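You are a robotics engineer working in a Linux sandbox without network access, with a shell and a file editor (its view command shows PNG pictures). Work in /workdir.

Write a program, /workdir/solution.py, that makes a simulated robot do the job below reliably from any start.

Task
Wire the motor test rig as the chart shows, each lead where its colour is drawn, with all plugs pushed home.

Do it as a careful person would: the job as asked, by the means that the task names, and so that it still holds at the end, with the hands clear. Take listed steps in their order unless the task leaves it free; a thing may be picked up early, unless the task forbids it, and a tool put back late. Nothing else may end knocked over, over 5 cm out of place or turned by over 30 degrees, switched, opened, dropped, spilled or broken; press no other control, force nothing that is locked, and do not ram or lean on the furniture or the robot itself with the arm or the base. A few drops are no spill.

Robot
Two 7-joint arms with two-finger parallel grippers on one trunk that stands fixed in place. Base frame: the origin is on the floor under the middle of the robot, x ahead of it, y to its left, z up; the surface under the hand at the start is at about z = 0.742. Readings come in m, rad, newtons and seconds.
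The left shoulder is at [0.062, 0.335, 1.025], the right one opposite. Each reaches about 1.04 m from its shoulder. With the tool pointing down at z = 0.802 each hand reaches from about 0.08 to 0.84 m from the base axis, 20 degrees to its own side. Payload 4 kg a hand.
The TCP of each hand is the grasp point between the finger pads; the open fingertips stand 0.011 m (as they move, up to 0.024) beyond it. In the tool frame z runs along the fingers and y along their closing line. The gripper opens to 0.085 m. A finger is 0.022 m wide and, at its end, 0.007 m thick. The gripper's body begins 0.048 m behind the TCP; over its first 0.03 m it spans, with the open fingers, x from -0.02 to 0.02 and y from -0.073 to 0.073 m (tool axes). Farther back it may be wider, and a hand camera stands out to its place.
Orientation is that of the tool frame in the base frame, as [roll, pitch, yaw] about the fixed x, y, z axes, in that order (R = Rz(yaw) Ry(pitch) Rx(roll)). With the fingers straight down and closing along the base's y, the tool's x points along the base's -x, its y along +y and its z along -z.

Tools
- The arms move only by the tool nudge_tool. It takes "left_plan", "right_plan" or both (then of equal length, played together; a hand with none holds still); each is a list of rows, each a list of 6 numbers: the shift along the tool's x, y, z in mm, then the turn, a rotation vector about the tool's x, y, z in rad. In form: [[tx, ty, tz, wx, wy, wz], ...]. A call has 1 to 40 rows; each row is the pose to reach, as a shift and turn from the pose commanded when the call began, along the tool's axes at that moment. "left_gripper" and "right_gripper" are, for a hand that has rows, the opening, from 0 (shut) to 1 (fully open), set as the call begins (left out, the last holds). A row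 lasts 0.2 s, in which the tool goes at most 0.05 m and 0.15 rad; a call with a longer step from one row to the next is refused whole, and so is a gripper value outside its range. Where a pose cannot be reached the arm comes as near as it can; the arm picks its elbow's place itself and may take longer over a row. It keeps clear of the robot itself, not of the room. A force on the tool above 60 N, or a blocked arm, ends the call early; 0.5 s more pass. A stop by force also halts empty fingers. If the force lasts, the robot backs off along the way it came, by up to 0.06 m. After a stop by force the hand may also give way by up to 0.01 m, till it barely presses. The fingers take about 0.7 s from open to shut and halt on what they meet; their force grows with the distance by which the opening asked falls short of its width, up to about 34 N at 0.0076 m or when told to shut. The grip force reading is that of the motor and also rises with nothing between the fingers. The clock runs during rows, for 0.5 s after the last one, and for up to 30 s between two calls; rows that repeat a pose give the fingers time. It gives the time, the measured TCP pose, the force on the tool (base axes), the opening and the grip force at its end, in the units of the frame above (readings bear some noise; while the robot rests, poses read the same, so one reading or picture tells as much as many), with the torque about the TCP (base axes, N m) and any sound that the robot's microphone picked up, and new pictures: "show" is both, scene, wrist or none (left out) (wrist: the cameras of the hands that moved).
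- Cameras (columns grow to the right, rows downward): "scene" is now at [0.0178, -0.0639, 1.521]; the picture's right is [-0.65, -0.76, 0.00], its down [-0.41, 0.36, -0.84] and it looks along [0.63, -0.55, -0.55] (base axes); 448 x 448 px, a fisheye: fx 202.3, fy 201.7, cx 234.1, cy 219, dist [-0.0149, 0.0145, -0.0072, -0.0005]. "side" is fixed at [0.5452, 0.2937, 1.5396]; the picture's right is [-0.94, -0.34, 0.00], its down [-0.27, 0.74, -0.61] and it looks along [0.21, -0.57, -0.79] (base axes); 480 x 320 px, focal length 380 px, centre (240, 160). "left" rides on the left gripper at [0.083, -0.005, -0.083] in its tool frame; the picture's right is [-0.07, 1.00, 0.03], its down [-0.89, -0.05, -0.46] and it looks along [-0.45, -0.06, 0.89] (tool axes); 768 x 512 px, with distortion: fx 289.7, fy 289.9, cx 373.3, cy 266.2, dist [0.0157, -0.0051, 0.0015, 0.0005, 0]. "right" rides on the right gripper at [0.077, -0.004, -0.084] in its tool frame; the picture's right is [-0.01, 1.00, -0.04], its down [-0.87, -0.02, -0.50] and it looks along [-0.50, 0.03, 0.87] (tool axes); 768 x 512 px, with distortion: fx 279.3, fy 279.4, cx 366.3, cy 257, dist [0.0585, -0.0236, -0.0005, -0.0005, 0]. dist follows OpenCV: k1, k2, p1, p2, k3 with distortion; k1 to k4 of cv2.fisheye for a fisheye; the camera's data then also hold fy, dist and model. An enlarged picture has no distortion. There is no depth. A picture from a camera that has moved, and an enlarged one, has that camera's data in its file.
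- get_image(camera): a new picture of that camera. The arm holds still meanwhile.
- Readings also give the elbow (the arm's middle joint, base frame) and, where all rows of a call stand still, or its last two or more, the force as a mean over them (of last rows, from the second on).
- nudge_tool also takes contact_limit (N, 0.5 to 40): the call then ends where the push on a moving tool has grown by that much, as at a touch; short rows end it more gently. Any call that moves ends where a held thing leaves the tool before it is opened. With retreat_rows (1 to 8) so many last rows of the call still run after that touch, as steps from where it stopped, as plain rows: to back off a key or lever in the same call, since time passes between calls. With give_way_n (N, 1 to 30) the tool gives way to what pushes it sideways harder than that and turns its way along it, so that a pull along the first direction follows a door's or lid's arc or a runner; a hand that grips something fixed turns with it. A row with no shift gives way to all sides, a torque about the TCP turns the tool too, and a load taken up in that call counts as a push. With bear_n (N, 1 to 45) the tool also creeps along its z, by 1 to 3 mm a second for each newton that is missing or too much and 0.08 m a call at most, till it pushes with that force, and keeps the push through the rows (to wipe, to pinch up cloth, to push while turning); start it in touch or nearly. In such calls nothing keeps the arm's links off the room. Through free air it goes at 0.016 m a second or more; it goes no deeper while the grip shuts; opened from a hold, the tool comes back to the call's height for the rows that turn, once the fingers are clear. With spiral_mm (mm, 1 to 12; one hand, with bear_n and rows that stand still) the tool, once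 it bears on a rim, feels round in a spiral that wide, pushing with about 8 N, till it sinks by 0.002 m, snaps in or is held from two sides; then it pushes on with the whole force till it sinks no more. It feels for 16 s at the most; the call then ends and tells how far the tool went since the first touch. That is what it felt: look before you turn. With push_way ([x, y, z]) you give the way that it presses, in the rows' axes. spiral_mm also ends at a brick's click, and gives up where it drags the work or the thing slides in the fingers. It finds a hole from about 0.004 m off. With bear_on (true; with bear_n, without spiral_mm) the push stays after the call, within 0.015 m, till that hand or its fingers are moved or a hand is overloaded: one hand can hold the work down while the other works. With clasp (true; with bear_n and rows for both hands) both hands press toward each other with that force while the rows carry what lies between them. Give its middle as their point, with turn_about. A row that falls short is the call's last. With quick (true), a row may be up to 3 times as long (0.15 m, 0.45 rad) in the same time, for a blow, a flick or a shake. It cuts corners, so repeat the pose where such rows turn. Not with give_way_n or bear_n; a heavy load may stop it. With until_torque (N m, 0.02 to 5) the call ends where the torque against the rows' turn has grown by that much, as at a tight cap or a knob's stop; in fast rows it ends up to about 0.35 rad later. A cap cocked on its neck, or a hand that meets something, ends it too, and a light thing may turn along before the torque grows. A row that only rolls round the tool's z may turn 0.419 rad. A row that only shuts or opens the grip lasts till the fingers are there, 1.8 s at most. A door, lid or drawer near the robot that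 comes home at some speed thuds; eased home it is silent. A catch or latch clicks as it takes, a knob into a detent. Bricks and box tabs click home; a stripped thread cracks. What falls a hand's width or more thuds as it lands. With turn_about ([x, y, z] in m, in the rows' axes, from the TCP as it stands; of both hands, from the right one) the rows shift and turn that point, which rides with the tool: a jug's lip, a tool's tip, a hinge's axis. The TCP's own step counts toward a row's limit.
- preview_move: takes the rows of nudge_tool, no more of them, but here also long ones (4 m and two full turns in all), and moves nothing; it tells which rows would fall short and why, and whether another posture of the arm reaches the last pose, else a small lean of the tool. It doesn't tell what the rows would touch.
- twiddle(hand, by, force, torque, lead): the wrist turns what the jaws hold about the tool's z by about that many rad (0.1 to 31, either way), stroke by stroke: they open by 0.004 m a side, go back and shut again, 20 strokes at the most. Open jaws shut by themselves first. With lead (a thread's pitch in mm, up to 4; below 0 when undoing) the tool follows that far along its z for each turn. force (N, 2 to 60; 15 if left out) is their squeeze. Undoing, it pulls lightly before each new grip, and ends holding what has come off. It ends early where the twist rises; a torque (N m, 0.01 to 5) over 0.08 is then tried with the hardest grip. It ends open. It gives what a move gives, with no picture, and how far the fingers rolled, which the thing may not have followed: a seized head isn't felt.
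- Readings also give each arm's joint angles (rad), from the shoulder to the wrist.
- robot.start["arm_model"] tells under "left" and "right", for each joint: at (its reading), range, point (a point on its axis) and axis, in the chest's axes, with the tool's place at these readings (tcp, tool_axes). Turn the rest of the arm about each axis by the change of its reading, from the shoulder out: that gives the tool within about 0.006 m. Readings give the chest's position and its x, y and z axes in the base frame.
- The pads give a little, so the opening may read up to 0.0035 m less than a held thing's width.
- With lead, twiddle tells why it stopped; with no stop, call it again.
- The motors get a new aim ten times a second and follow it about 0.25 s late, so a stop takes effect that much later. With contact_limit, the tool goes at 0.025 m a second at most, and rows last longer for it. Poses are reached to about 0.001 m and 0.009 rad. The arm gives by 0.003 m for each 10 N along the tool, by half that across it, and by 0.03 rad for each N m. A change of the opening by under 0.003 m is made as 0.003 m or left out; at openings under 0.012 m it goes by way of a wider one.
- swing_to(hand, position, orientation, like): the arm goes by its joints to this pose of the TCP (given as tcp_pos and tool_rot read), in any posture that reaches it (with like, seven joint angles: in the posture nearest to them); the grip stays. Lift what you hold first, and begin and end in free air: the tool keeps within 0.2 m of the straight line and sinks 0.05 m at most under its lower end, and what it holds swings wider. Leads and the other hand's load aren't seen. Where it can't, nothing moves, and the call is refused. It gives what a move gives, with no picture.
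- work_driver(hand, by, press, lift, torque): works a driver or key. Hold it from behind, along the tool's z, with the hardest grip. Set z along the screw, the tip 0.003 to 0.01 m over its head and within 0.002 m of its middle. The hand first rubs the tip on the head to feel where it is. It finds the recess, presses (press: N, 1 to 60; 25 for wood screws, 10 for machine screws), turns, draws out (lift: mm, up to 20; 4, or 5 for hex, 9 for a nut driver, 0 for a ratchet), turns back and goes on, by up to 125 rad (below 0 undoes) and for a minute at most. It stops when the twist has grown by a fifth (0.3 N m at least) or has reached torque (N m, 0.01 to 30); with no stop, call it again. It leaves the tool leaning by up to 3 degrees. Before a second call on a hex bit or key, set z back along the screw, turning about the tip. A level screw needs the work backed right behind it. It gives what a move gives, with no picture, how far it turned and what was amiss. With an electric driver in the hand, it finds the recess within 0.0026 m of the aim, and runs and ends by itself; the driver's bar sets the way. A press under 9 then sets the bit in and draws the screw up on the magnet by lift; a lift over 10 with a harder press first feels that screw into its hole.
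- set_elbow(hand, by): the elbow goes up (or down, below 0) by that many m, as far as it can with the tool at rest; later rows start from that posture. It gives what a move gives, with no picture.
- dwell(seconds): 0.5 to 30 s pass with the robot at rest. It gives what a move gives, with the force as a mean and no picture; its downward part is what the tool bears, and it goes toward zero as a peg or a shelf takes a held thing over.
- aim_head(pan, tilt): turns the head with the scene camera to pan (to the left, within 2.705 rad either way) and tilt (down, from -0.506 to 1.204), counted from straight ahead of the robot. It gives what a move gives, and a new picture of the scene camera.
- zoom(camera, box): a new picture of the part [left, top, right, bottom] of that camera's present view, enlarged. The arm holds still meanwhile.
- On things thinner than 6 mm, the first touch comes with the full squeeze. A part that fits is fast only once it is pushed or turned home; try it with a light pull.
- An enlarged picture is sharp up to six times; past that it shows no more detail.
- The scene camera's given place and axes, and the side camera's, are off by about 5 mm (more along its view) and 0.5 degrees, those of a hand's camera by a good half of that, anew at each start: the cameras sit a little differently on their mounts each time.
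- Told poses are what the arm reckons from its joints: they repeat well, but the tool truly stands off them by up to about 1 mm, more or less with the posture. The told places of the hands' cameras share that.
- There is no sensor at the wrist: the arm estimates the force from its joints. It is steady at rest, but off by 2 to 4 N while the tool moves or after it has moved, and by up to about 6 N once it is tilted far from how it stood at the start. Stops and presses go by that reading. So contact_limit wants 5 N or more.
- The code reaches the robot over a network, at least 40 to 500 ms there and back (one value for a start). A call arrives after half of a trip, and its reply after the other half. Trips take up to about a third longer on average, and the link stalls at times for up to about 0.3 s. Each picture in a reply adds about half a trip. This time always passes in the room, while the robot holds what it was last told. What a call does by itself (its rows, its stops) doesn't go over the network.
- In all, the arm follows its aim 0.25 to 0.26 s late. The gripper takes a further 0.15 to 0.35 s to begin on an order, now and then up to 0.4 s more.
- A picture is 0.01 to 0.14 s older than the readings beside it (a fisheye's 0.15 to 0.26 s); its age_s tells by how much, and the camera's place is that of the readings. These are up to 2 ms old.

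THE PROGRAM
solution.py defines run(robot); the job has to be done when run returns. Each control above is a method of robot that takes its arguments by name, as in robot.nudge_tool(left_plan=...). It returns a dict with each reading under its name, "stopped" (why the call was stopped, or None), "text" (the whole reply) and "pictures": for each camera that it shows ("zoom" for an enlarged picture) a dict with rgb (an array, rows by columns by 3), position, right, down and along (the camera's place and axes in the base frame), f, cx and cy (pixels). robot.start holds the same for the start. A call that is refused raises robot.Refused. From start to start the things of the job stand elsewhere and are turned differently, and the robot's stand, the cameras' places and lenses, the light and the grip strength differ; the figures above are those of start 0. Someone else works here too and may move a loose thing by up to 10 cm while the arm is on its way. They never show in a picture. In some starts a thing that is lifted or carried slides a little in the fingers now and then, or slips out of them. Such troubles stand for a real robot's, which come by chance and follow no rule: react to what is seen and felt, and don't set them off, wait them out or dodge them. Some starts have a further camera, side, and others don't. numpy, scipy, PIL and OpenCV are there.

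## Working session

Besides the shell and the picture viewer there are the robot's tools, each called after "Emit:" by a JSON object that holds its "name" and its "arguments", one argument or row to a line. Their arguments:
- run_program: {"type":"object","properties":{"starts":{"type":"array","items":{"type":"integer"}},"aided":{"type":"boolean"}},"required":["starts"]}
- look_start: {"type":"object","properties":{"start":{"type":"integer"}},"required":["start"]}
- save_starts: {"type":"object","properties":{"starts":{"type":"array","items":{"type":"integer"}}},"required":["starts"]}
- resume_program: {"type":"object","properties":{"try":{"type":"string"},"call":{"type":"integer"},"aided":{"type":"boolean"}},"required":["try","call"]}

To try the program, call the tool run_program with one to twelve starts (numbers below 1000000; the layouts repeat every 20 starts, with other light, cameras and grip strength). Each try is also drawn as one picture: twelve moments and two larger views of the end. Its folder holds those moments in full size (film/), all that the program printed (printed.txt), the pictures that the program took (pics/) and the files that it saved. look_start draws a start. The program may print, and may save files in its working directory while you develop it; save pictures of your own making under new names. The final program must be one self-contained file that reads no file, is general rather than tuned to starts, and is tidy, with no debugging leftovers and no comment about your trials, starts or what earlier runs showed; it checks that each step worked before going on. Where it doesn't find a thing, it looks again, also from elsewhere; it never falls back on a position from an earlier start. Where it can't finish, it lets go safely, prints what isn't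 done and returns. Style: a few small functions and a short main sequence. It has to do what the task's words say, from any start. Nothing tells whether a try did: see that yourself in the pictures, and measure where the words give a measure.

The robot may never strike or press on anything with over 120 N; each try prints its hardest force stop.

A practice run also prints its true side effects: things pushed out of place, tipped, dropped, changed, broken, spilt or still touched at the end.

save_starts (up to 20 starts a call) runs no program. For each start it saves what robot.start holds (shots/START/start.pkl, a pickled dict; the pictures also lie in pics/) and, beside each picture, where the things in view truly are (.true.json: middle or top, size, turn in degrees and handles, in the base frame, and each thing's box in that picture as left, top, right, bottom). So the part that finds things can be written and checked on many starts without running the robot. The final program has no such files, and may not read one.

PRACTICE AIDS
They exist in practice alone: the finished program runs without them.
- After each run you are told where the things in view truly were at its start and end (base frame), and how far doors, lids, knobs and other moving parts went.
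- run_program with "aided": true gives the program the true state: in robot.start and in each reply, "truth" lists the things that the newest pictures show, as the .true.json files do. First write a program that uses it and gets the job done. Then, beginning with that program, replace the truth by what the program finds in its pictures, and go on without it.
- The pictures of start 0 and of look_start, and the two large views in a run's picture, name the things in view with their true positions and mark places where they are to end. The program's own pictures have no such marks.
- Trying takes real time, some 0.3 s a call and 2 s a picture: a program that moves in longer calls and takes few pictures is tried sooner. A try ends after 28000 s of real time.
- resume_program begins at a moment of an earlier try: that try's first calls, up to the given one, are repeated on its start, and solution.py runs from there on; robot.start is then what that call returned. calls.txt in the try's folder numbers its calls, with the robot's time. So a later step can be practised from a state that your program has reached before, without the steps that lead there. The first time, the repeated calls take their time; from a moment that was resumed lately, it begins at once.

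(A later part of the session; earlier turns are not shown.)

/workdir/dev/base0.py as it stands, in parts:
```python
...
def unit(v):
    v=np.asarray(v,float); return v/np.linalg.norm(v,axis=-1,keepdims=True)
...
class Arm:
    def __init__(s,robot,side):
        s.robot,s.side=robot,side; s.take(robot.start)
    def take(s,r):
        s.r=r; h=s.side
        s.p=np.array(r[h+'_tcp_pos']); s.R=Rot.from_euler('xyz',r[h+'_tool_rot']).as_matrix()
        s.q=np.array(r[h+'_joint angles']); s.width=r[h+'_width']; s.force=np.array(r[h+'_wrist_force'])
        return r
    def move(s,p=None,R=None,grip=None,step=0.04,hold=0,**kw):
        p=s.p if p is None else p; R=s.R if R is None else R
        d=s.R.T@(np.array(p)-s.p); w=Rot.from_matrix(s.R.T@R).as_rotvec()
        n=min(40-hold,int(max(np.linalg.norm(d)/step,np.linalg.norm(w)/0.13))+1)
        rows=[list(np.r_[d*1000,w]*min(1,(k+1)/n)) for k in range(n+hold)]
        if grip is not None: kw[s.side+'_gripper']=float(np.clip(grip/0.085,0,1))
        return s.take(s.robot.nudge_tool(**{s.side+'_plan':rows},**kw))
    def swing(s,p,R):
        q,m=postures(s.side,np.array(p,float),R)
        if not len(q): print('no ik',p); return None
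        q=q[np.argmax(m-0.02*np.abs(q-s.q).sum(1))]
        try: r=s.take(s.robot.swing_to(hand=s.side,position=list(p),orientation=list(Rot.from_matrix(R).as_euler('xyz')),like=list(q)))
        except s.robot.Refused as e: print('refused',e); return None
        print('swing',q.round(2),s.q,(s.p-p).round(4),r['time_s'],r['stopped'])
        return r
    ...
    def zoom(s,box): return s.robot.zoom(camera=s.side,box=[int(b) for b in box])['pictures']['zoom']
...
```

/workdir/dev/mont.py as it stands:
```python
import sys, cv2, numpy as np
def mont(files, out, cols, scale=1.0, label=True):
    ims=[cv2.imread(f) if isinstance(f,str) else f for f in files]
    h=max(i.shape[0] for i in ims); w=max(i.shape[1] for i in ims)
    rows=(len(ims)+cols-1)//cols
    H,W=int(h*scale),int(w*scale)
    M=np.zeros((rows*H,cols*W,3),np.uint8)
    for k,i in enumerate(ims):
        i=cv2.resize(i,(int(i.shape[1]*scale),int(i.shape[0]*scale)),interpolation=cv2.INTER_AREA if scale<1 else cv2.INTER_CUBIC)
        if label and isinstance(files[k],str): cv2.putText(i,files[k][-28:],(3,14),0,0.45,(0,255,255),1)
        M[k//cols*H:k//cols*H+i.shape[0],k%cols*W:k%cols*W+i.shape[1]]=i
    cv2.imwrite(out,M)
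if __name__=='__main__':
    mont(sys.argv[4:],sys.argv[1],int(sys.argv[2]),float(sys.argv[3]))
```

```bash
cd /workdir; D=$(ls -d runs/* | tail -1); head -100 $D/printed.txt | cut -c1-150; P=$D/pics; python3 dev/mont.py view/a.png 3 0.6 $(ls $P/*zoom.png | tail -n +5 | head -9)
```

```text
swing [-0.65  0.89  0.13  1.59  1.61 -0.91 -0.84] [-0.648  0.892  0.143  1.588  1.597 -0.925 -0.845] [ 0.0006 -0.0001 -0.0003] 9.6 None
[ 0.30597016 -0.39487196  0.12349304] [ 2.4  2.3 -0.2]
0.012 33.9 [ 3.1  2.6 -0.1]
[0.01426642 0.         0.05097428]
[ 1.3  2.2 -1.2]
[-2.92795458e-01  7.87256802e-01  1.38777878e-16  1.62941623e+00
 -7.20097051e-01  1.00505654e+00 -8.74508111e-01] [-0.649  0.831  0.131  1.583  1.658 -0.909 -0.927]
swing [-0.29  0.66 -0.    1.57  2.49 -1.15  2.13] [-0.302  0.656 -0.016  1.569  2.498 -1.147  2.124] [-0.0003  0.0002  0.0001] 30.8 None
off (0, 0)
0 [0.6 0.1 0.1] [ 0.3  2.1 -0.1] 0.012 None None
2 [-0.6 -0.3 -1.2] [1.9 2.4 2.4] 0.012 None None
4 [-0.8  0.  -3.9] [2.7 3.2 2.5] 0.012 None None
6 [-0.7  0.  -4.3] [2.8 3.6 6.4] 0.012 None None
8 [-0.8  0.4 -6. ] [2.4 4.4 8.7] 0.012 None None
10 [ -0.8   0.1 -11. ] [4.8 7.9 7.7] 0.012 None None
12 [ -0.8   0.  -11. ] [4.  7.7 9.5] 0.012 None None
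14 [ -0.8   0.2 -11.5] [ 4.6  8.7 12.1] 0.012 None None
16 [ -0.7   0.1 -12.2] [ 3.2 10.1 17.9] 0.012 None None
18 [ -0.5   0.2 -15.2] [ 2.3 11.  23.2] 0.012 None None
20 [ -0.7  -0.1 -17.3] [ 0.7 10.3 27.9] 0.012 None None
15 [ -0.7   0.  -17.3] [ 2.1 12.4 24.5] 0.012
10 [ -0.7  -0.2 -17.2] [ 6.7 13.   9.9] 0.012
5 [ -0.7  -0.5 -17. ] [ 12.2  14.3 -11.8] 0.012
0 [ 8.4 -0.8  5.2] [ 2.4  2.  -1.1] 0.012
off (1, 0)
0 [-0.1  0.3  0.3] [2.3 1.5 1.5] 0.012 None None
2 [-0.2 -0.3  0.5] [1.9 3.  4.7] 0.012 None None
4 [0.1 0.5 0.2] [-0.3  2.9 12.6] 0.012 None None
6 [-0.2  0.6  0.3] [-3.1  2.1 23.8] 0.012 None None
8 [0.2 0.9 0.1] [-3.5  2.7 37.6] 0.012 None None
-4 [-0.3  1.3  0.2] [-1.   2.4 29.5] 0.012
off (0, 1.5)
0 [ 0.7 -0.3  0.2] [-1.2  0.5 26.3] 0.012 None None
-4 [ 0.7 -0.1  0.2] [ 0.8  1.3 19.1] 0.012
off (-2, 0)
0 [1.2 0.  0.3] [ 3.7 -3.4 13.2] 0.012 None None
2 [1.4 0.1 0.2] [ 2.9 -6.  17.6] 0.012 None None
4 [1.2 0.1 0.2] [ 0.8 -7.9 25.5] 0.012 None None
-4 [-1.6  0.1  0.2] [ 2.4 -4.8 15.8] 0.012
off (0, -2.5)
0 [-3.4 -1.4 -0. ] [ 7.5  5.5 11. ] 0.012 None None
2 [-3.2 -1.1 -0. ] [ 4.3  7.5 13.2] 0.012 None None
4 [-3.  -1.  -0.1] [ 2.4 10.5 19.5] 0.012 None None
6 [10.7 -0.9 -6.9] [-2.1 -3.1 22.7] 0.012 None None
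8 [ 4.2  1.4 -7.4] [-3.  -9.6 22.7] 0.012 None None
10 [ 2.   1.3 -7.7] [ -2.  -11.2  27. ] 0.012 None None
5 [-0.9  1.2 -7.7] [ 2.9 -9.  21. ] 0.012
0 [-7.  -2.3 -7.5] [ 3.9 -1.7  7. ] 0.012
-4 [-1.9 -2.6 -0.8] [ 1.7  2.4 -0.2] 0.012
                                                                                                                                                      
```

View /workdir/view/a.png

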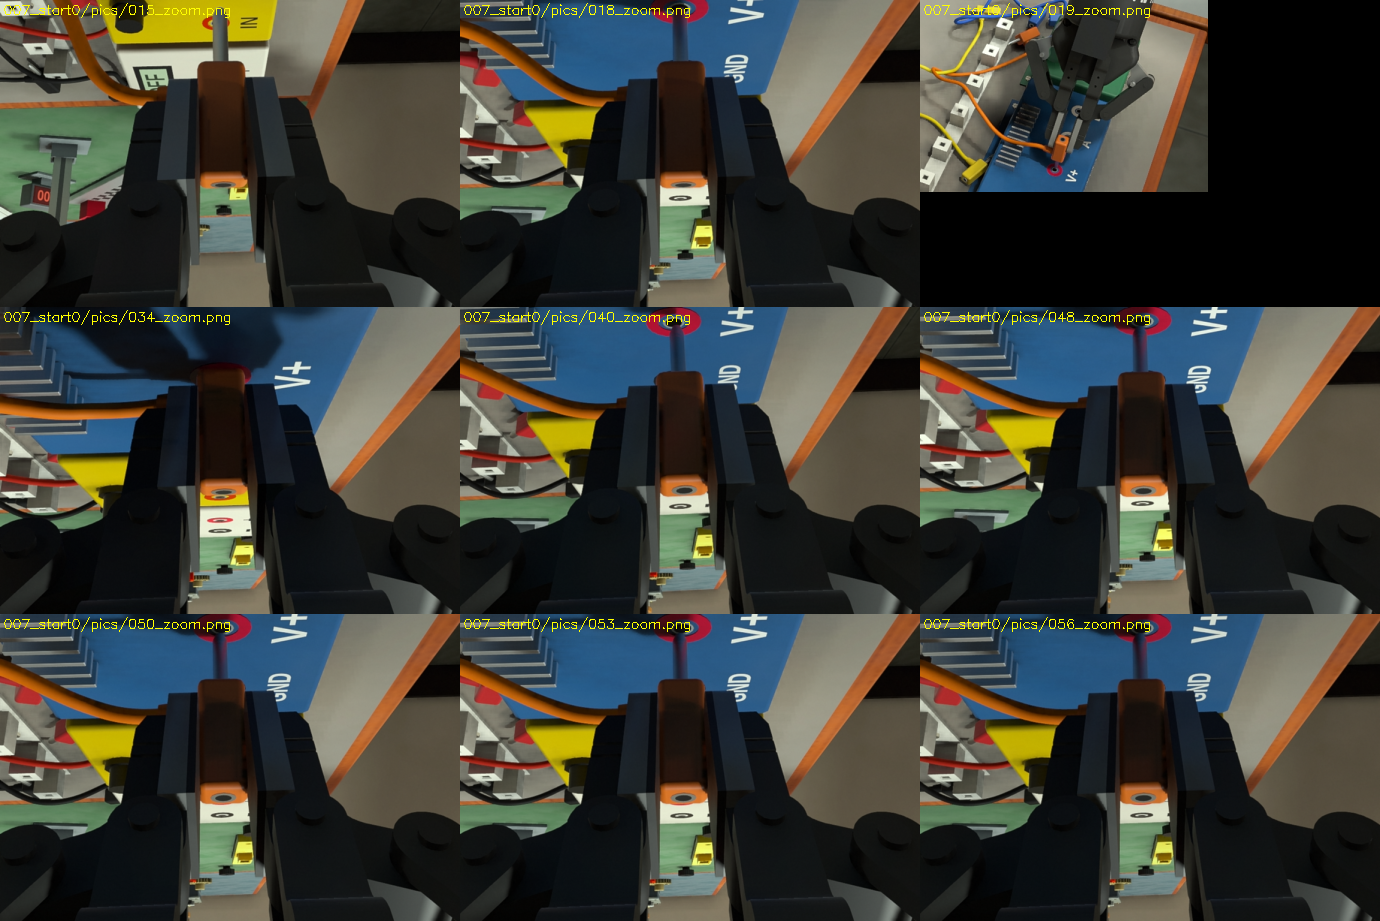

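```bash
cd /workdir; sed -n 10,20p runs/007_start0/calls.txt; python3 - <<'EOF'
s=open('dev/base0.py').read()
s=s.replace("s.take(robot.start)","s.take(robot.start); s.sync()\n    def sync(s): s.cp,s.cR=s.p,s.R")
s=s.replace("""p=s.p if p is None else p; R=s.R if R is None else R
        d=s.R.T@(np.array(p)-s.p); w=Rot.from_matrix(s.R.T@R).as_rotvec()""","""p=s.cp if p is None else np.array(p); R=s.cR if R is None else R
        d=s.cR.T@(np.array(p)-s.cp); w=Rot.from_matrix(s.cR.T@R).as_rotvec(); s.cp,s.cR=p,R""")
s=s.replace("        print('swing'","        s.sync(); print('swing'")
open('dev/base0.py','w').write(s)
EOF
cat > dev/exp4.py <<'EOF'
def extra(r): return [l for l in r['text'].split('\n') if not l.startswith(('left_','right_','chest','head'))]
def run(robot):
    A=Arm(robot,'right')
    def shot(box=(246,190,486,350)): c=A.zoom(box)
    o=np.array([0.5628,-0.2564,0.782]); u=unit([-0.077,-0.997,0]); v=np.cross(Z,u)
    S=o+0.027*u; tip=np.array([0.01426642,0,0.05097428]); R2=A.R
    def rep(n,r):
        e=(A.p+A.R@tip-S)*1000; print(n,np.round([e@u,e@v,e[2]],1),A.force,A.width,r['stopped'],extra(r))
    for off in ((0,0),(1.5,0),(0,2),(-2.5,-1.5)):
        T=S+(off[0]*u+off[1]*v)/1000-R2@tip
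        rep('above',A.move(T+Z*0.002,R2,step=0.02,hold=1)); print('off',off); shot()
        r=A.move(hold=2,bear_n=20,spiral_mm=4,push_way=list(R2.T@-Z)); rep('spiral',r); A.sync(); shot()
        rep('still',A.move(hold=2))
        for k in range(12):
            rep('pull',A.move(A.cp+Z*0.002,hold=1))
        rep('up',A.move(A.cp+Z*0.008,hold=1)); print((A.cp-A.p)*1000); A.sync()
    shot()
    print(' '*3000)
EOF
cat dev/base0.py dev/exp4.py > solution.py
```

```text
10 18.3 s zoom
11 30.8 s swing_to
12 30.9 s zoom
13 33.1 s nudge_tool
14 33.9 s nudge_tool
15 34.0 s zoom
16 34.1 s zoom
17 34.9 s nudge_tool
18 35.9 s nudge_tool
19 36.9 s nudge_tool
20 37.9 s nudge_tool
```

Emit:
{"name": "resume_program", "arguments": {
  "try": "007_start0",
  "call": 12
}}

```text
start 0: the program ran to its end; ended at 115 s after 73 calls; force stops 0; side effects: tr orange lead a is still touched; picture: runs/008_start0/film.png
truly, at the start (base frame, m): black lead middle [0.736, -0.054, 0.758]; black plug middle [0.731, -0.013, 0.748], turned 0.0 degrees; black plug middle [0.659, 0.022, 0.748], turned -87.0 degrees; red lead middle [0.717, -0.145, 0.751]; red plug middle [0.656, -0.129, 0.751], turned -4.0 degrees; red plug middle [0.655, -0.201, 0.751], turned 74.0 degrees; orange lead middle [0.697, -0.453, 0.749]; orange plug middle [0.705, -0.57, 0.748], turned -68.0 degrees; orange plug middle [0.646, -0.479, 0.748], turned 157.0 degrees; yellow lead middle [0.734, -0.383, 0.75]; yellow plug middle [0.642, -0.285, 0.751], turned 152.0 degrees; yellow plug middle [0.706, -0.521, 0.748], turned -93.0 degrees; blue lead middle [0.676, -0.525, 0.759]; blue plug middle [0.599, -0.541, 0.749], turned 106.0 degrees; blue plug middle [0.637, -0.536, 0.748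], turned 160.0 degrees; knurled nut middle [0.561, 0.194, 0.749], turned -110.0 degrees
truly, at the end (base frame, m): black lead middle [0.736, -0.054, 0.758]; black plug middle [0.731, -0.013, 0.748], turned 0.0 degrees; black plug middle [0.659, 0.022, 0.748], turned -87.0 degrees; red lead middle [0.717, -0.145, 0.751]; red plug middle [0.656, -0.129, 0.751], turned -4.0 degrees; red plug middle [0.655, -0.201, 0.751], turned 74.0 degrees; orange lead middle [0.663, -0.369, 0.784]; orange plug middle [0.565, -0.284, 0.825], turned -95.0 degrees; orange plug middle [0.641, -0.48, 0.752], turned 161.0 degrees; yellow lead middle [0.714, -0.378, 0.755]; yellow plug middle [0.642, -0.285, 0.751], turned -3.0 degrees; yellow plug middle [0.703, -0.512, 0.748], turned 99.0 degrees; blue lead middle [0.675, -0.523, 0.757]; blue plug middle [0.637, -0.538, 0.748], turned 167.0 degrees; knurled nut middle [0.561, 0.194, 0.749], turned -110.0 degrees; black detector middle [0.67, 0.213, 0.754], turned -131.0 degrees
```

```bash
cd /workdir; D=$(ls -d runs/* | tail -1); head -100 $D/printed.txt | cut -c1-350 | sed 's/  */ /g'; P=$D/pics; python3 dev/mont.py view/a.png 3 0.5 $(ls $P/*zoom.png | tail -9)
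```

```text
above [-1. -0.1 2.4] [1.9 2.2 0.2] 0.012 None ['time_s: 32.5', "right joints allow a turn about the tool's z of: [5.585, -1.222]"]
off (0, 0)
spiral [ -1.7 0.1 -12.2] [2. 2.8 1.7] 0.012 stopped in row 3 (right hand): it sank and bears again, or is held from two sides; the commanded pose is now the measured one ['time_s: 38.1', "right joints allow a turn about the tool's z of: [5.76, -1.222]", 'the right tool went since the first touch: [0.0005, -0.0019, -0.0083]', 'stopped in row 3 (r
still [ -1.7 0.1 -12.2] [1.6 2.7 1.4] 0.012 None ['time_s: 39.3', "right joints allow a turn about the tool's z of: [5.76, -1.222]"]
pull [ -1.7 0.1 -12.2] [ 2.3 2.8 -4.2] 0.012 None ['time_s: 40.4', "right joints allow a turn about the tool's z of: [5.76, -1.222]"]
pull [ -1.6 0.2 -12.2] [ 2.2 2. -11.1] 0.012 None ['time_s: 41.4', "right joints allow a turn about the tool's z of: [5.585, -1.222]"]
pull [-1.4 0.4 -6.6] [ 0. 0.5 -5.2] 0.012 None ['time_s: 42.4', "right joints allow a turn about the tool's z of: [5.585, -1.222]"]
pull [-1.4 0.3 -6.5] [ 1.1 1.1 -6.3] 0.012 None ['time_s: 43.4', "right joints allow a turn about the tool's z of: [5.585, -1.222]"]
pull [-1.6 0.4 -1.6] [1.4 2. 0.5] 0.012 None ['time_s: 44.5', "right joints allow a turn about the tool's z of: [5.585, -1.222]"]
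pull [-1.5 0.6 -0. ] [1.8 1.6 0.4] 0.012 None ['time_s: 45.5', "right joints allow a turn about the tool's z of: [5.585, -1.222]"]
pull [-1.7 0.3 2.2] [1.3 1.2 0. ] 0.012 None ['time_s: 46.4', "right joints allow a turn about the tool's z of: [5.585, -1.222]"]
pull [-1.5 0.5 3.4] [ 1.8 1.2 -0.3] 0.012 None ['time_s: 47.4', "right joints allow a turn about the tool's z of: [5.585, -1.222]"]
pull [-1.7 0.4 5.4] [1.1 3.2 0.1] 0.012 None ['time_s: 48.4', "right joints allow a turn about the tool's z of: [5.585, -1.222]"]
pull [-1.5 0.5 7.1] [1.6 2.7 0.2] 0.012 None ['time_s: 49.4', "right joints allow a turn about the tool's z of: [5.585, -1.222]"]
pull [-1.5 0.4 9.9] [ 2.9 2.3 -0.1] 0.012 None ['time_s: 50.4', "right joints allow a turn about the tool's z of: [5.585, -1.222]"]
pull [-1.6 0.6 11.9] [ 2.9 2.3 -0.7] 0.012 None ['time_s: 51.3', "right joints allow a turn about the tool's z of: [5.585, -1.222]"]
up [-1.7 0.3 20.1] [ 1. 2.1 -2.3] 0.012 None ['time_s: 52.4', "right joints allow a turn about the tool's z of: [5.585, -1.222]"]
[-0.2 0. -0.3]
above [1.8 0.4 1.8] [ 1.1 0.3 -3.1] 0.012 None ['time_s: 53.3', "right joints allow a turn about the tool's z of: [5.585, -1.222]"]
off (1.5, 0)
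spiral [ -2. 0.2 -12.5] [ 1.1 2. -0.4] 0.012 stopped in row 3 (right hand): it sank and bears again, or is held from two sides; the commanded pose is now the measured one ['time_s: 60.3', "right joints allow a turn about the tool's z of: [5.76, -1.222]", 'the right tool went since the first touch: [-0.001, 0.0036, -0.0134]', 'stopped in row 3 
still [ -2. 0.1 -12.5] [0. 2.3 0.4] 0.012 None ['time_s: 61.6', "right joints allow a turn about the tool's z of: [5.76, -1.222]"]
pull [ -2.1 0.2 -12.6] [ 0.9 2.2 -5.1] 0.012 None ['time_s: 62.6', "right joints allow a turn about the tool's z of: [5.76, -1.222]"]
pull [ -2.1 0.2 -12.5] [ 1.3 1.5 -11.6] 0.012 None ['time_s: 63.6', "right joints allow a turn about the tool's z of: [5.76, -1.222]"]
pull [-2.3 0.2 -6.9] [ 1.1 1.2 -6.7] 0.012 None ['time_s: 64.6', "right joints allow a turn about the tool's z of: [5.76, -1.222]"]
pull [-2.3 0.2 -6.9] [ 2. 1.8 -8.2] 0.012 None ['time_s: 65.6', "right joints allow a turn about the tool's z of: [5.76, -1.222]"]
pull [-3. 0.8 -1.1] [0.8 1.6 2.3] 0.012 None ['time_s: 66.5', "right joints allow a turn about the tool's z of: [5.76, -1.222]"]
pull [-2.8 0.3 -0.8] [ 0.7 3. -0.9] 0.012 None ['time_s: 67.6', "right joints allow a turn about the tool's z of: [5.585, -1.222]"]
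pull [-2.5 0.4 1.4] [ 0.9 3.1 -0.8] 0.012 None ['time_s: 68.5', "right joints allow a turn about the tool's z of: [5.585, -1.222]"]
pull [-2.4 0.4 3.5] [ 1. 2.9 -0.9] 0.012 None ['time_s: 69.5', "right joints allow a turn about the tool's z of: [5.585, -1.222]"]
pull [-2.5 0.4 5.3] [ 0.8 2.7 -1.1] 0.012 None ['time_s: 70.5', "right joints allow a turn about the tool's z of: [5.585, -1.222]"]
pull [-2.4 0.5 7.7] [ 1.4 3.1 -0.6] 0.012 None ['time_s: 71.5', "right joints allow a turn about the tool's z of: [5.585, -1.222]"]
pull [-2.5 0.3 9.4] [2.4 3.5 0.2] 0.012 None ['time_s: 72.4', "right joints allow a turn about the tool's z of: [5.585, -1.222]"]
pull [-2.5 0.2 11.3] [2.2 2.6 0.3] 0.012 None ['time_s: 73.4', "right joints allow a turn about the tool's z of: [5.585, -1.222]"]
up [-2.8 0.3 19.8] [ 3.6 1.4 -1. ] 0.012 None ['time_s: 74.4', "right joints allow a turn about the tool's z of: [5.585, -1.222]"]
[-0.2 -0.7 -0.3]
above [-0.5 1.4 1.5] [ 2.3 3. -0.5] 0.012 None ['time_s: 75.4', "right joints allow a turn about the tool's z of: [5.585, -1.222]"]
off (0, 2)
spiral [ -2.4 -0. -12.2] [ 1.5 3.8 -0.8] 0.012 stopped in row 3 (right hand): it sank and bears again, or is held from two sides; the commanded pose is now the measured one ['time_s: 80.0', "right joints allow a turn about the tool's z of: [5.585, -1.222]", 'the right tool went since the first touch: [-0.001, 0.0001, -0.0134]', 'stopped in row 3
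still [ -2.3 0.1 -12.2] [ 1.2 3.7 -0.8] 0.012 None ['time_s: 81.3', "right joints allow a turn about the tool's z of: [5.585, -1.222]"]
pull [ -2.3 -0. -12.3] [ 2.4 3.2 -6.4] 0.012 None ['time_s: 82.3', "right joints allow a turn about the tool's z of: [5.585, -1.222]"]
pull [ -2.3 0.1 -12.2] [ 3. 2.4 -13.4] 0.012 None ['time_s: 83.3', "right joints allow a turn about the tool's z of: [5.585, -1.222]"]
pull [-2.5 0.2 -7.3] [-1. 1.6 -7.2] 0.012 None ['time_s: 84.2', "right joints allow a turn about the tool's z of: [5.585, -1.222]"]
pull [-2.7 0.3 -2.8] [-0.9 1. -1.5] 0.012 None ['time_s: 85.2', "right joints allow a turn about the tool's z of: [5.585, -1.222]"]
pull [-2.6 0.9 -0.9] [1.5 2.9 0.5] 0.012 None ['time_s: 86.2', "right joints allow a turn about the tool's z of: [5.585, -1.222]"]
pull [-2.1 0.5 -0.5] [ 2.9 3.1 -1.8] 0.012 None ['time_s: 87.2', "right joints allow a turn about the tool's z of: [5.585, -1.222]"]
pull [-2.3 0.4 1.7] [2.4 2. 0.1] 0.012 None ['time_s: 88.1', "right joints allow a turn about the tool's z of: [5.585, -1.222]"]
pull [-2. 0.5 3.7] [ 2.8 2.9 -1.1] 0.012 None ['time_s: 89.1', "right joints allow a turn about the tool's z of: [5.585, -1.222]"]
pull [-2.3 0.6 5.5] [ 3. 2.8 -1.2] 0.012 None ['time_s: 90.1', "right joints allow a turn about the tool's z of: [5.585, -1.222]"]
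pull [-2.3 0.7 7.7] [ 3.2 2.3 -2.2] 0.012 None ['time_s: 91.1', "right joints allow a turn about the tool's z of: [5.585, -1.222]"]
pull [-2. 0.8 9.6] [ 2.8 2.4 -1.5] 0.012 None ['time_s: 92.0', "right joints allow a turn about the tool's z of: [5.585, -1.222]"]
pull [-2.1 0.7 11.5] [ 2.7 2.1 -1.7] 0.012 None ['time_s: 93.0', "right joints allow a turn about the tool's z of: [5.585, -1.222]"]
up [-2.4 0.7 19.8] [ 1.4 1.6 -1. ] 0.012 None ['time_s: 94.0', "right joints allow a turn about the tool's z of: [5.585, -1.222]"]
[-0.7 -0.1 -0.1]
above [-1.9 -2. 1.5] [2. 1.6 0.8] 0.012 None ['time_s: 95.0', "right joints allow a turn about the tool's z of: [5.585, -1.222]"]
off (-2.5, -1.5)
spiral [ -2.5 0.2 -12.6] [ 3.7 3.6 -2.4] 0.012 stopped in row 3 (right hand): it sank and bears again, or is held from two sides; the commanded pose is now the measured one ['time_s: 100.7', "right joints allow a turn about the tool's z of: [5.76, -1.222]", 'the right tool went since the first touch: [0.0001, -0.0025, -0.009]', 'stopped in row 3
still [ -2.5 0.1 -12.6] [ 2.9 3.4 -2.8] 0.012 None ['time_s: 102.0', "right joints allow a turn about the tool's z of: [5.76, -1.222]"]
pull [ -2.5 0.2 -12.6] [ 3.5 3.5 -8.1] 0.012 None ['time_s: 103.0', "right joints allow a turn about the tool's z of: [5.76, -1.222]"]
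pull [ -2.4 0.2 -12.6] [ 3.6 2.9 -14.9] 0.012 None ['time_s: 104.0', "right joints allow a turn about the tool's z of: [5.76, -1.222]"]
pull [-2.3 0.1 -6.6] [ 0.1 1. -7.5] 0.012 None ['time_s: 104.9', "right joints allow a turn about the tool's z of: [5.76, -1.222]"]
pull [-2.5 0.1 -3.8] [ 0.4 1. -3.7] 0.012 None ['time_s: 105.9', "right joints allow a turn about the tool's z of: [5.76, -1.222]"]
pull [-2.7 0.4 -1.7] [ 2.3 2.3 -2.1] 0.012 None ['time_s: 107.0', "right joints allow a turn about the tool's z of: [5.76, -1.222]"]
pull [-2.5 0.4 -0.2] [ 2.6 2.8 -2.6] 0.012 None ['time_s: 108.0', "right joints allow a turn about the tool's z of: [5.76, -1.222]"]
pull [-2.2 0.5 1.8] [ 1.2 2.8 -1.6] 0.012 None ['time_s: 109.0', "right joints allow a turn about the tool's z of: [5.585, -1.222]"]
pull [-2.2 0.5 3.7] [ 2.6 2.5 -0.8] 0.012 None ['time_s: 110.0', "right joints allow a turn about the tool's z of: [5.585, -1.222]"]
pull [-2.5 0.6 5.6] [ 1.6 2. -0.5] 0.012 None ['time_s: 111.0', "right joints allow a turn about the tool's z of: [5.585, -1.222]"]
pull [-2.2 0.4 7.8] [ 1.6 1.2 -0.8] 0.012 None ['time_s: 112.0', "right joints allow a turn about the tool's z of: [5.585, -1.222]"]
pull [-2.2 0.4 9.7] [ 0.6 1. -0.6] 0.012 None ['time_s: 112.9', "right joints allow a turn about the tool's z of: [5.585, -1.222]"]
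pull [-2.3 0.6 11.6] [0.1 1.8 0.5] 0.012 None ['time_s: 113.9', "right joints allow a turn about the tool's z of: [5.585, -1.222]"]
up [-2.3 -0.2 19.3] [3.4 2.4 0. ] 0.012 None ['time_s: 114.9', "right joints allow a turn about the tool's z of: [5.585, -1.222]"]
[0.3 0.2 0.1]
 
```

View /workdir/view/a.png

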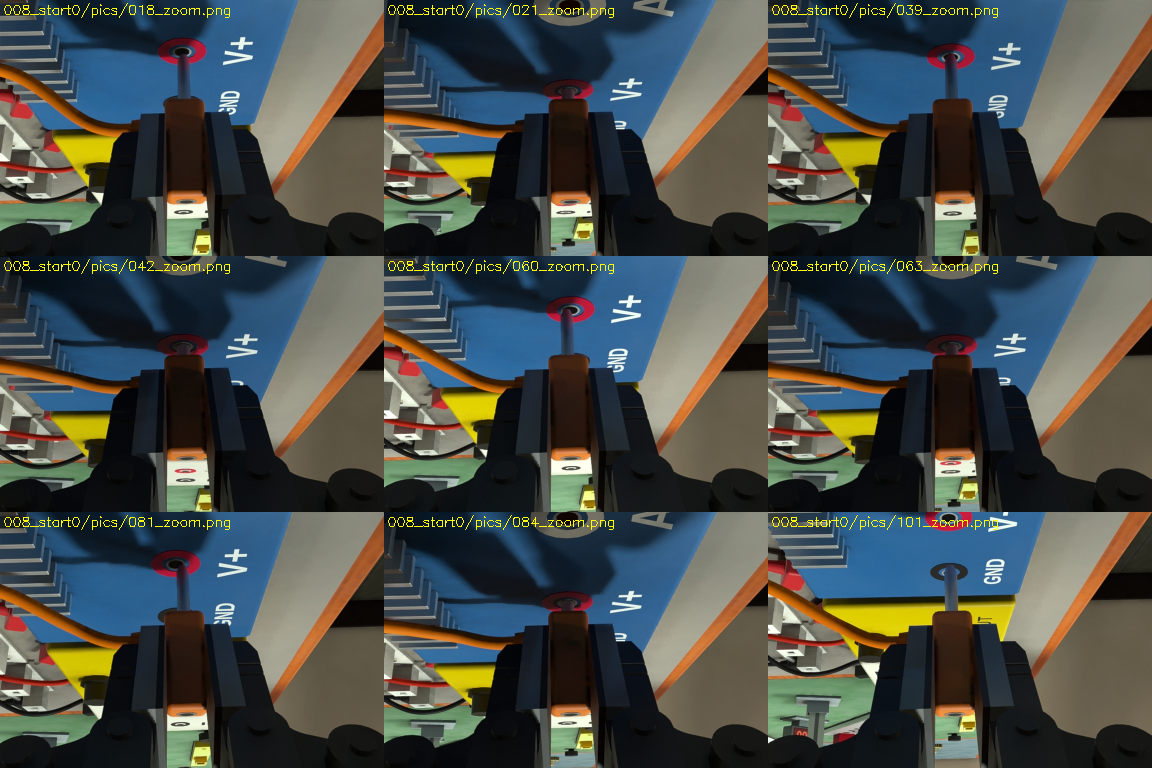

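```bash
cd /workdir; mkdir -p dev/src; cat > dev/src/10_head.py <<'EOF'
"""Wires the motor test rig as its chart shows.

Lengths are in mm. Places are told in the rig's frame: the origin is on the table under the middle of the row of
sockets, x runs along the row from the supply to the motor, y to the back of the rig, z up. A pose is a 4 x 4 matrix.
A plug's frame sits in the middle of its body, with z along the pin and x along the sleeve where the cord leaves.
"""
from collections import namedtuple
from itertools import product

import cv2
import numpy as np
from scipy.optimize import least_squares, linear_sum_assignment
from scipy.spatial.transform import Rotation

X, Y, Z = np.eye(3)
RANDOM = np.random.default_rng(0)

# The make of the rig.
TOP = 40
SOCKETS = np.array([[x, 0., TOP] for x in (-220, -180, -115, -75, -13, 27, 73, 113, 180, 220)])
POSTS = np.array([[x, 121.6, 22] for x in range(-225, 226, 50)])
MODULES = [(-250, -150, (225, 225, 220)), (-140, -50, (220, 180, 40)), (-40, 140, (50, 100, 160)),
           (150, 250, (60, 130, 90))]
FRONT, BACK = -34, 65

# The make of the robot.
ROUGH_TABLE_HEIGHT = 742
UPPER_ARM, FOREARM, HAND = 420.8, 314.4, 309.5
FINGERTIP, FULL_OPENING = 24, 85


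class Setback(Exception):
    """A step did not work; the job goes on with a fresh look."""


# ---------------------------------------------------------------- geometry

def unit(v):
    return np.asarray(v, float) / np.linalg.norm(v, axis=-1, keepdims=True)


def pose(place=(0, 0, 0), turn=(0, 0, 0)):
    """Pose(s) from a place and a rotation vector in degrees."""
    place, turn = np.broadcast_arrays(np.asarray(place, float), np.asarray(turn, float))
    result = np.tile(np.eye(4), place.shape[:-1] + (1, 1))
    result[..., :3, :3] = Rotation.from_rotvec(np.radians(turn)).as_matrix()
    result[..., :3, 3] = place
    return result


def facing(place, z, x):
    """The pose with that z axis whose x axis lies nearest to x."""
    y = unit(np.cross(z, x))
    result = pose(place)
    result[:3, :3] = np.column_stack([np.cross(y, unit(z)), y, unit(z)])
    return result


def carry(poses, points):
    """Points given in the frame of pose(s), told in the outer frame."""
    return np.atleast_2d(points) @ poses[..., :3, :3].swapaxes(-1, -2) + poses[..., None, :3, 3]


def difference(a, b):
    """Shift (mm) and turn (rad) from pose a to pose b, in a's axes."""
    step = np.linalg.inv(a) @ b
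    return step[:3, 3], Rotation.from_matrix(step[:3, :3]).as_rotvec()


def apart(a, b):
    """Distance (mm) and angle (degrees) between two poses."""
    shift, turn = difference(a, b)
    return np.linalg.norm(shift), np.degrees(np.linalg.norm(turn))


EOF
cat > dev/src/20_view.py <<'EOF'
# ---------------------------------------------------------------- pictures

def logs(rgb):
    """Log colours, in which light and shade only add."""
    return np.log(np.asarray(rgb, np.float32) + 8)


def grid(left, right, front, back, z, step):
    x, y = np.meshgrid(np.arange(left, right, step), np.arange(front, back, step))
    return np.stack([x, y, np.full(x.shape, float(z))], -1)


class View:
    """A picture without distortion, and the pose of its camera."""

    def __init__(self, picture):
        self.rgb, self.f = picture['rgb'], picture['f']
        self.centre = np.array([picture['cx'], picture['cy']]) - 0.5
        self.camera = facing(1000 * picture['position'], picture['along'], picture['right'])

    def pixels(self, points):
        local = (points - self.camera[:3, 3]) @ self.camera[:3, :3]
        return local[..., :2] / np.maximum(local[..., 2:], 1) * self.f + self.centre

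    def colours(self, points):
        """The colours seen at a 2-d array of points."""
        return cv2.remap(self.rgb, self.pixels(points).astype(np.float32), None, cv2.INTER_LINEAR,
                         borderMode=cv2.BORDER_REPLICATE)

    def shows(self, points, margin=0):
        at = self.pixels(points)
        return ((at >= margin) & (at < np.array(self.rgb.shape[1::-1]) - margin)).all(-1)


def zoom(robot, camera, middle, half_width):
    size = np.array(robot.start['pictures'][camera]['rgb'].shape[1::-1])
    half = size * min(half_width / size[0], 0.5)
    middle = np.clip(middle, half, size - half)
    box = np.r_[middle - half, middle + half].round().astype(int).tolist()
    return View(robot.zoom(camera=camera, box=box)['pictures']['zoom'])


def head_view(robot, pan, tilt, half_angle):
    lens = robot.aim_head(pan=float(pan), tilt=float(tilt))['pictures']['scene']
    robot.dwell(seconds=0.5)
    return zoom(robot, 'scene', [lens['cx'], lens['cy']], lens['f'] * half_angle)


EOF
cat > dev/src/30_arm.py <<'EOF'
# ---------------------------------------------------------------- arms

class Arm:
    """One arm with its gripper and camera, worked in the rig's frame."""

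    def __init__(self, robot, side):
        self.robot, self.side = robot, side
        sign = 1 if side == 'left' else -1
        self.signs = np.array([-sign, 1, sign, 1, sign, 1, sign])
        self.limits = np.array(robot.start['arm_model'][side]['range'])
        self.shoulder = 1000 * np.array(robot.start['chest position']) + [60, 332 * sign, 0]
        self.rig = np.eye(4)        # the rig's frame in the base frame, as this arm finds it
        self.mount = np.eye(4)      # from the camera's told pose to its true one
        self.calibrated = False
        self.read(robot.start)
        self.order = self.reading
        self.lens = View(robot.start['pictures'][side])
        self.lens.camera = np.linalg.inv(self.reading) @ self.lens.camera

    def read(self, reply):
        self.reading = pose(1000 * np.array(reply[self.side + '_tcp_pos']))
        self.reading[:3, :3] = Rotation.from_euler('xyz', reply[self.side + '_tool_rot']).as_matrix()
        self.joints = np.array(reply[self.side + '_joint angles'])
        self.width = 1000 * reply[self.side + '_width']
        self.force = np.array(reply[self.side + '_wrist_force'])

    @property
    def tool(self):
        """The measured pose of the tool."""
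        return np.linalg.inv(self.rig) @ self.reading

    @property
    def aim(self):
        """The commanded pose of the tool."""
        return np.linalg.inv(self.rig) @ self.order

    def postures(self, tool):
        """Joint angles that reach a pose, for many places of the elbow, and how awkward each is."""
        tool = self.rig @ tool
        wrist = tool[:3, 3] - HAND * tool[:3, 2] - self.shoulder
        span = np.linalg.norm(wrist)
        if not 260 < span < 724:
            return np.zeros((0, 7)), np.zeros(0)
        swivel = np.linspace(-1.2, 1.2, 17)[:, None]
        aside = unit(np.cross(wrist, Z))
        lift = np.arccos((span ** 2 + UPPER_ARM ** 2 - FOREARM ** 2) / (2 * span * UPPER_ARM))
        out = np.cos(swivel) * np.cross(aside, wrist / span) + np.sin(swivel) * aside
        upper = np.cos(lift) * wrist / span + np.sin(lift) * out
        fore = unit(wrist - UPPER_ARM * upper)
        hinge = unit(np.cross(upper, fore))
        hand = np.stack([np.cross(hinge, fore), hinge, fore], 1) @ tool[:3, :3] * [-1, -1, 1]
        joints = np.column_stack([ball_angles(np.stack([np.cross(hinge, upper), hinge, upper], 2)),
                                  np.arccos((upper * fore).sum(1)), ball_angles(hand)])
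        flipped = joints * [1, 1, 1, 1, 1, -1, 1] + [0, 0, 0, 0, np.pi, 0, np.pi]
        joints = (np.r_[joints, flipped] * self.signs + np.pi) % (2 * np.pi) - np.pi
        room = np.minimum(joints - self.limits[:, 0], self.limits[:, 1] - joints).min(1)
        awkward = 6 * np.maximum(0.4 - room, 0) + 4 * np.maximum(0.4 - abs(joints[:, 5]), 0)
        return joints[room > 0.08], (awkward + np.tile(swivel[:, 0], 2) ** 2)[room > 0.08]

    def posture(self, tool, near=None):
        """The best joint angles for a pose when coming from near, and their cost (infinite if there are none)."""
        joints, cost = self.postures(tool)
        if not len(joints):
            return None, np.inf
        cost = cost + 0.4 * np.linalg.norm(joints - (self.joints if near is None else near), axis=1)
        return joints[cost.argmin()], cost.min()

    def play(self, tools, opening=None, **options):
        """Goes through the poses, one to a row. Returns why it was stopped, or None."""
        steps = [difference(self.aim, tool) for tool in tools]
        options[self.side + '_plan'] = [np.concatenate(step).tolist() for step in steps]
        if opening is not None:
            options[self.side + '_gripper'] = opening / FULL_OPENING
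        reply = self.robot.nudge_tool(**options)
        self.read(reply)
        self.order = self.rig @ tools[-1]
        if reply['stopped'] or 'bear_n' in options or 'out of reach' in reply['text']:
            self.order = self.reading
        return reply['stopped']

    def move(self, tool, step=30, **options):
        """Goes straight to a pose."""
        shift, turn = difference(self.aim, tool)
        count = int(max(np.linalg.norm(shift) / step, np.linalg.norm(turn) / 0.12)) + 1
        shares = np.linspace(0, 1, min(count, 40) + 1)[1:, None]
        return self.play(self.aim @ pose(shares * shift, shares * np.degrees(turn)), **options)

    def grip(self, opening):
        self.play([self.aim], opening)

    def swing(self, tool, joints):
        """Goes to a pose by the joints; tells whether there was a way."""
        goal = self.rig @ tool
        try:
            self.read(self.robot.swing_to(hand=self.side, position=(goal[:3, 3] / 1000).tolist(), like=joints.tolist(),
                                          orientation=Rotation.from_matrix(goal[:3, :3]).as_euler('xyz').tolist()))
        except self.robot.Refused:
            return False
        self.order = self.reading
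        return True

    def route(self, tool, joints):
        """Poses on the straight line to a pose, turned as evenly moving joints turn them, and those joint angles."""
        count = int(max(apart(self.aim, tool)[0] / 35, abs(joints - self.joints).sum() / 0.135)) + 1
        angles = np.linspace(self.joints, joints, count + 1)[1:]
        tools = np.linalg.inv(self.rig)
        for angle, axis in zip(np.degrees(angles * self.signs).T, (Z, Y, Z, Y, Z, Y, Z)):
            tools = tools @ pose(turn=angle[:, None] * axis)
        tools = tools @ pose(turn=180 * Z)
        tools[:, :3, 3] = np.linspace(self.aim[:3, 3], tool[:3, 3], count + 1)[1:]
        return tools, angles

    def travel(self, tool, joints=None, **options):
        """Goes through free air to a pose, leg by leg, putting the posture right wherever it strays."""
        joints = self.posture(tool)[0] if joints is None else joints
        if joints is None:
            raise Setback('a pose is out of reach')
        for _ in range(20):
            tools, angles = self.route(tool, joints)
            leg = min(len(tools), 14)
            if self.play(tools[:leg], **options):
                raise Setback('the hand was held up on its way')
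            if apart(self.tool, tools[leg - 1])[0] > 4 or abs(self.joints - angles[leg - 1]).max() > 0.5:
                if not (self.swing(tools[leg - 1], angles[leg - 1]) or self.swing(tool, joints)):
                    break
            if max(apart(self.tool, tool)) < 4:
                return
        raise Setback('there is no way to a pose')

    def rise(self, height):
        """Goes up till the tool is that high, drawing in toward the shoulder where the reach is short."""
        if self.aim[2, 3] < height - 5:
            inward = unit((carry(np.linalg.inv(self.rig), self.shoulder)[0] - self.aim[:3, 3]) * [1, 1, 0])
            ways = [pose((height - self.aim[2, 3]) * Z + pull * inward) @ self.aim for pull in (0, 15, 30, 60)]
            self.move(next((way for way in ways if len(self.postures(way)[0])), ways[-1]))

    def park(self):
        rest = np.linalg.inv(self.rig) @ facing(self.shoulder * [1, 1.9, 1] + [250, 0, 20], -Z, X)
        if apart(self.tool, rest)[0] > 20:
            self.rise(180)
            self.travel(rest)

    def viewpoint(self, target, way, distance, up):
        """The tool pose whose camera looks that way at a target, past the fingers; up is the top of the picture."""
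        sight = facing(self.lens.camera[:3, 3], [-0.21, 0, 1], X)
        return facing(target - distance * unit(way), way, up) @ np.linalg.inv(sight)

    def picture(self, target, radius):
        """An enlarged picture of what lies within a radius of a target."""
        local = carry(np.linalg.inv(self.tool), target)[0]
        depth = (local - self.lens.camera[:3, 3]) @ self.lens.camera[:3, 2]
        view = zoom(self.robot, self.side, self.lens.pixels(local), 1.5 * self.lens.f * radius / depth)
        view.camera = np.linalg.inv(self.rig) @ view.camera @ self.mount
        return view

    def look(self, target, way, distance, radius, ups=(Y, X, -X, -Y)):
        """Goes to look that way at a target. Returns the picture, or None if the arm cannot get there."""
        tool = min((self.viewpoint(target, way, distance, up) for up in ups), key=lambda t: self.posture(t)[1])
        if self.posture(tool)[0] is None:
            return None
        self.travel(tool)
        return self.picture(target, radius)


def ball_angles(turns):
    """The z-y-z angles of rotation matrices."""
    return np.column_stack([np.arctan2(turns[:, 1, 2], turns[:, 0, 2]), np.arccos(turns[:, 2, 2].clip(-1, 1)),
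                            np.arctan2(turns[:, 2, 1], -turns[:, 2, 0])])


EOF
cat > dev/src/40_rig.py <<'EOF'
# ---------------------------------------------------------------- finding the rig

def tints(rgb):
    """Colours with most of their brightness taken out."""
    rgb = np.asarray(rgb, np.float32) + 20
    mean = rgb.mean(-1, keepdims=True)
    return rgb / mean + 0.1 * np.log(mean)


def match_rig(view):
    """The likeliest pose of the row of coloured modules in a picture of the head camera, and how well it fits."""
    spots = grid(-280, 281, -70, 91, TOP, 5)
    pattern = np.full(spots.shape, 140)
    for left, right, colour in MODULES:
        pattern[(spots[..., 0] >= left) & (spots[..., 0] <= right) & (abs(spots[..., 1] - 5) < 60)] = colour
    found = []
    for turn in range(-170, -9, 2):
        frame = pose([550, 0, ROUGH_TABLE_HEIGHT], turn * Z)
        area = carry(frame, grid(-900, 900, -500, 500, TOP, 5))
        fit = cv2.matchTemplate(tints(view.colours(area)), tints(pattern), cv2.TM_CCOEFF_NORMED)
        places = area[:fit.shape[0], :fit.shape[1]] - frame[:3, :3] @ spots[0, 0]
        fit[(np.hypot(places[..., 0], places[..., 1]) > 900) | ~view.shows(places, 20)] = -1
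        best = np.unravel_index(fit.argmax(), fit.shape)
        found.append((pose(places[best], turn * Z), fit[best]))
    return max(found, key=lambda item: item[1])


def find_rig(robot):
    found = []
    for pan in (0, -0.6, 0.6):
        found.append(match_rig(head_view(robot, pan, 0.85, 0.72)))
        if found[-1][1] > 0.65:
            break
    rig, fit = max(found, key=lambda item: item[1])
    if fit < 0.4:
        raise Setback('the rig is not in sight')
    return rig


def ring_strength(view, area):
    """How much each spot of a level grid of 0.5 mm looks like the middle of a socket's ring."""
    image = logs(view.colours(area))
    radius = np.hypot(*np.mgrid[-22:23, -22:23]) / 2
    bands = [np.clip(half + 0.25 - abs(radius - middle), 0, 0.5) for middle, half in ((3.4, 0.4), (5, 0.5), (7, 0.6), (8.8, 0.6))]
    gap, inner, outer, beyond = (cv2.filter2D(image, -1, band / band.sum()) for band in bands)
    return np.sqrt(np.maximum(((inner - gap) * (outer - beyond)).sum(-1), 0))


def find_rings(view):
    """The sockets that a picture shows, each with the pixel of its middle."""
    patches = {i: socket + grid(-34, 34, -34, 34, 0, 0.5) for i, socket in enumerate(SOCKETS) if view.shows(socket, 40)}
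    strengths = {i: ring_strength(view, patch) for i, patch in patches.items()}
    together = sum(cv2.dilate(np.sqrt(s), np.ones((9, 3))) for s in strengths.values()) + np.zeros((136, 136))
    row, column = np.unravel_index(together.argmax(), together.shape)
    near = np.hypot(*(np.indices(together.shape) - [[[row]], [[column]]])) < 12
    rings = []
    for i, strength in strengths.items():
        weight = np.maximum(strength * near - 0.7 * strength[near].max(), 0)
        if strength[near].max() > 0.2:
            rings.append((SOCKETS[i], view.pixels((patches[i] * weight[..., None]).sum((0, 1)) / weight.sum())))
    return rings


def adjust(arm, sightings):
    """Fits the rig's pose and the camera's seat to the rings seen. Returns their misses in mm."""
    start = arm.rig

    def misses(x):
        arm.rig, arm.mount = start @ pose(x[:3], x[3] * Z), pose(x[4:7], x[7:])
        result = [x[4:7] / 10, x[7:]]
        for view, told, rings in sightings:
            view.camera = np.linalg.inv(arm.rig) @ told @ arm.mount
            result += [(view.pixels(socket) - pixel) * 250 / view.f for socket, pixel in rings]
        return np.concatenate(result)

    return abs(misses(least_squares(misses, np.zeros(10), loss='soft_l1', f_scale=0.4).x)[6:])


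def calibrate(arm):
    """Looks at the sockets from several sides, to learn just where the rig stands and how the camera sits."""
    near = np.clip(carry(np.linalg.inv(arm.rig), arm.shoulder)[0, 0], -150, 150)
    sightings = []
    for x, way, up in ((-140, -Z, Y), (140, -Z, Y), (near, -X - Z, X), (near, 0.7 * Y - Z, X), (near, 0.6 * Y - Z, Y),
                       (near, X - Z, -X), (near, 0.3 * Y - Z, -X - Y)):
        view = arm.look(np.array([x, 0, TOP]), way, 240, 95, [up])
        if view:
            sightings.append((view, arm.rig @ view.camera @ np.linalg.inv(arm.mount), find_rings(view)))
            misses = adjust(arm, sightings)
    if len(sightings) < 3 or len(misses) < 24 or np.median(misses) > 0.7:
        raise Setback('the sockets were not made out')
    arm.calibrated = True


EOF
cat > dev/lib.py <<'EOF'
import glob as _g
for _f in sorted(_g.glob('/workdir/dev/src/*.py')): exec(compile(open(_f).read(),_f,'exec'))
np.set_printoptions(precision=2,suppress=True,linewidth=200)
EOF
cat > dev/t1.py <<'EOF'
from lib import *
import pickle,time
from mont import mont
I=[]
for s in range(20):
    c=pickle.load(open(f'/workdir/shots/{s}/start.pkl','rb'))['pictures']['scene']
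    K=np.array([[c['f'],0,c['cx']],[0,c['fy'],c['cy']],[0,0,1]]); K2=np.array([[220,0,400],[0,220,400],[0,0,1.]])
    c['rgb']=cv2.fisheye.undistortImage(c['rgb'],K,c['dist'],Knew=K2,new_size=(800,800)); c.update(f=220,cx=400,cy=400)
    v=View(c); t=time.time(); rig,fit=match_rig(v); print(s,rig[:3,3],np.degrees(np.arctan2(rig[1,0],rig[0,0])).round(),round(fit,2),round(time.time()-t,1),end=' | ')
    I.append(v.colours(carry(rig,grid(-320,320,-100,150,40,2)))[::-1,:,::-1].copy())
mont(I,'/workdir/view/a.png',4)
EOF
python3 dev/t1.py
```

```text
0 [ 561.44 -266.45  742.  ] -94.0 0.91 1.5 | 1 [ 600. -190.  742.] -90.0 0.91 1.5 | 2 [ 556.71 -336.27  742.  ] -100.0 0.81 1.2 | 3 [ 575.18 -334.46  742.  ] -96.0 0.9 1.5 | 4 [597.15 224.11 742.  ] -48.0 0.8 1.4 | 5 [ 593.08 -257.62  742.  ] -86.0 0.88 1.4 | 6 [ 591.26 -178.67  742.  ] -88.0 0.85 1.5 | 7 [ 557.5  -251.13  742.  ] -94.0 0.85 1.5 | 8 [ 571.93 -377.82  742.  ] -102.0 0.91 1.5 | 9 [ 576.4  -267.49  742.  ] -94.0 0.89 1.6 | 10 [ 526.01 -366.4   742.  ] -100.0 0.9 1.3 | 11 [ 610.36 -277.28  742.  ] -92.0 0.87 1.2 | 12 [ 585. -220.  742.] -90.0 0.86 1.1 | 13 [ 600. -205.  742.] -90.0 0.91 1.0 | 14 [ 564.96 -360.59  742.  ] -98.0 0.87 1.1 | 15 [ 528.22 -342.97  742.  ] -102.0 0.89 1.3 | 16 [ 620. -300.  742.] -90.0 0.8 1.5 | 17 [ 554.   -315.33  742.  ] -92.0 0.88 1.3 | 18 [ 586.77 -236.43  742.  ] -92.0 0.92 1.4 | 19 [ 582.44 -272.16  742.  ] -98.0 0.89 1.3 | 
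```

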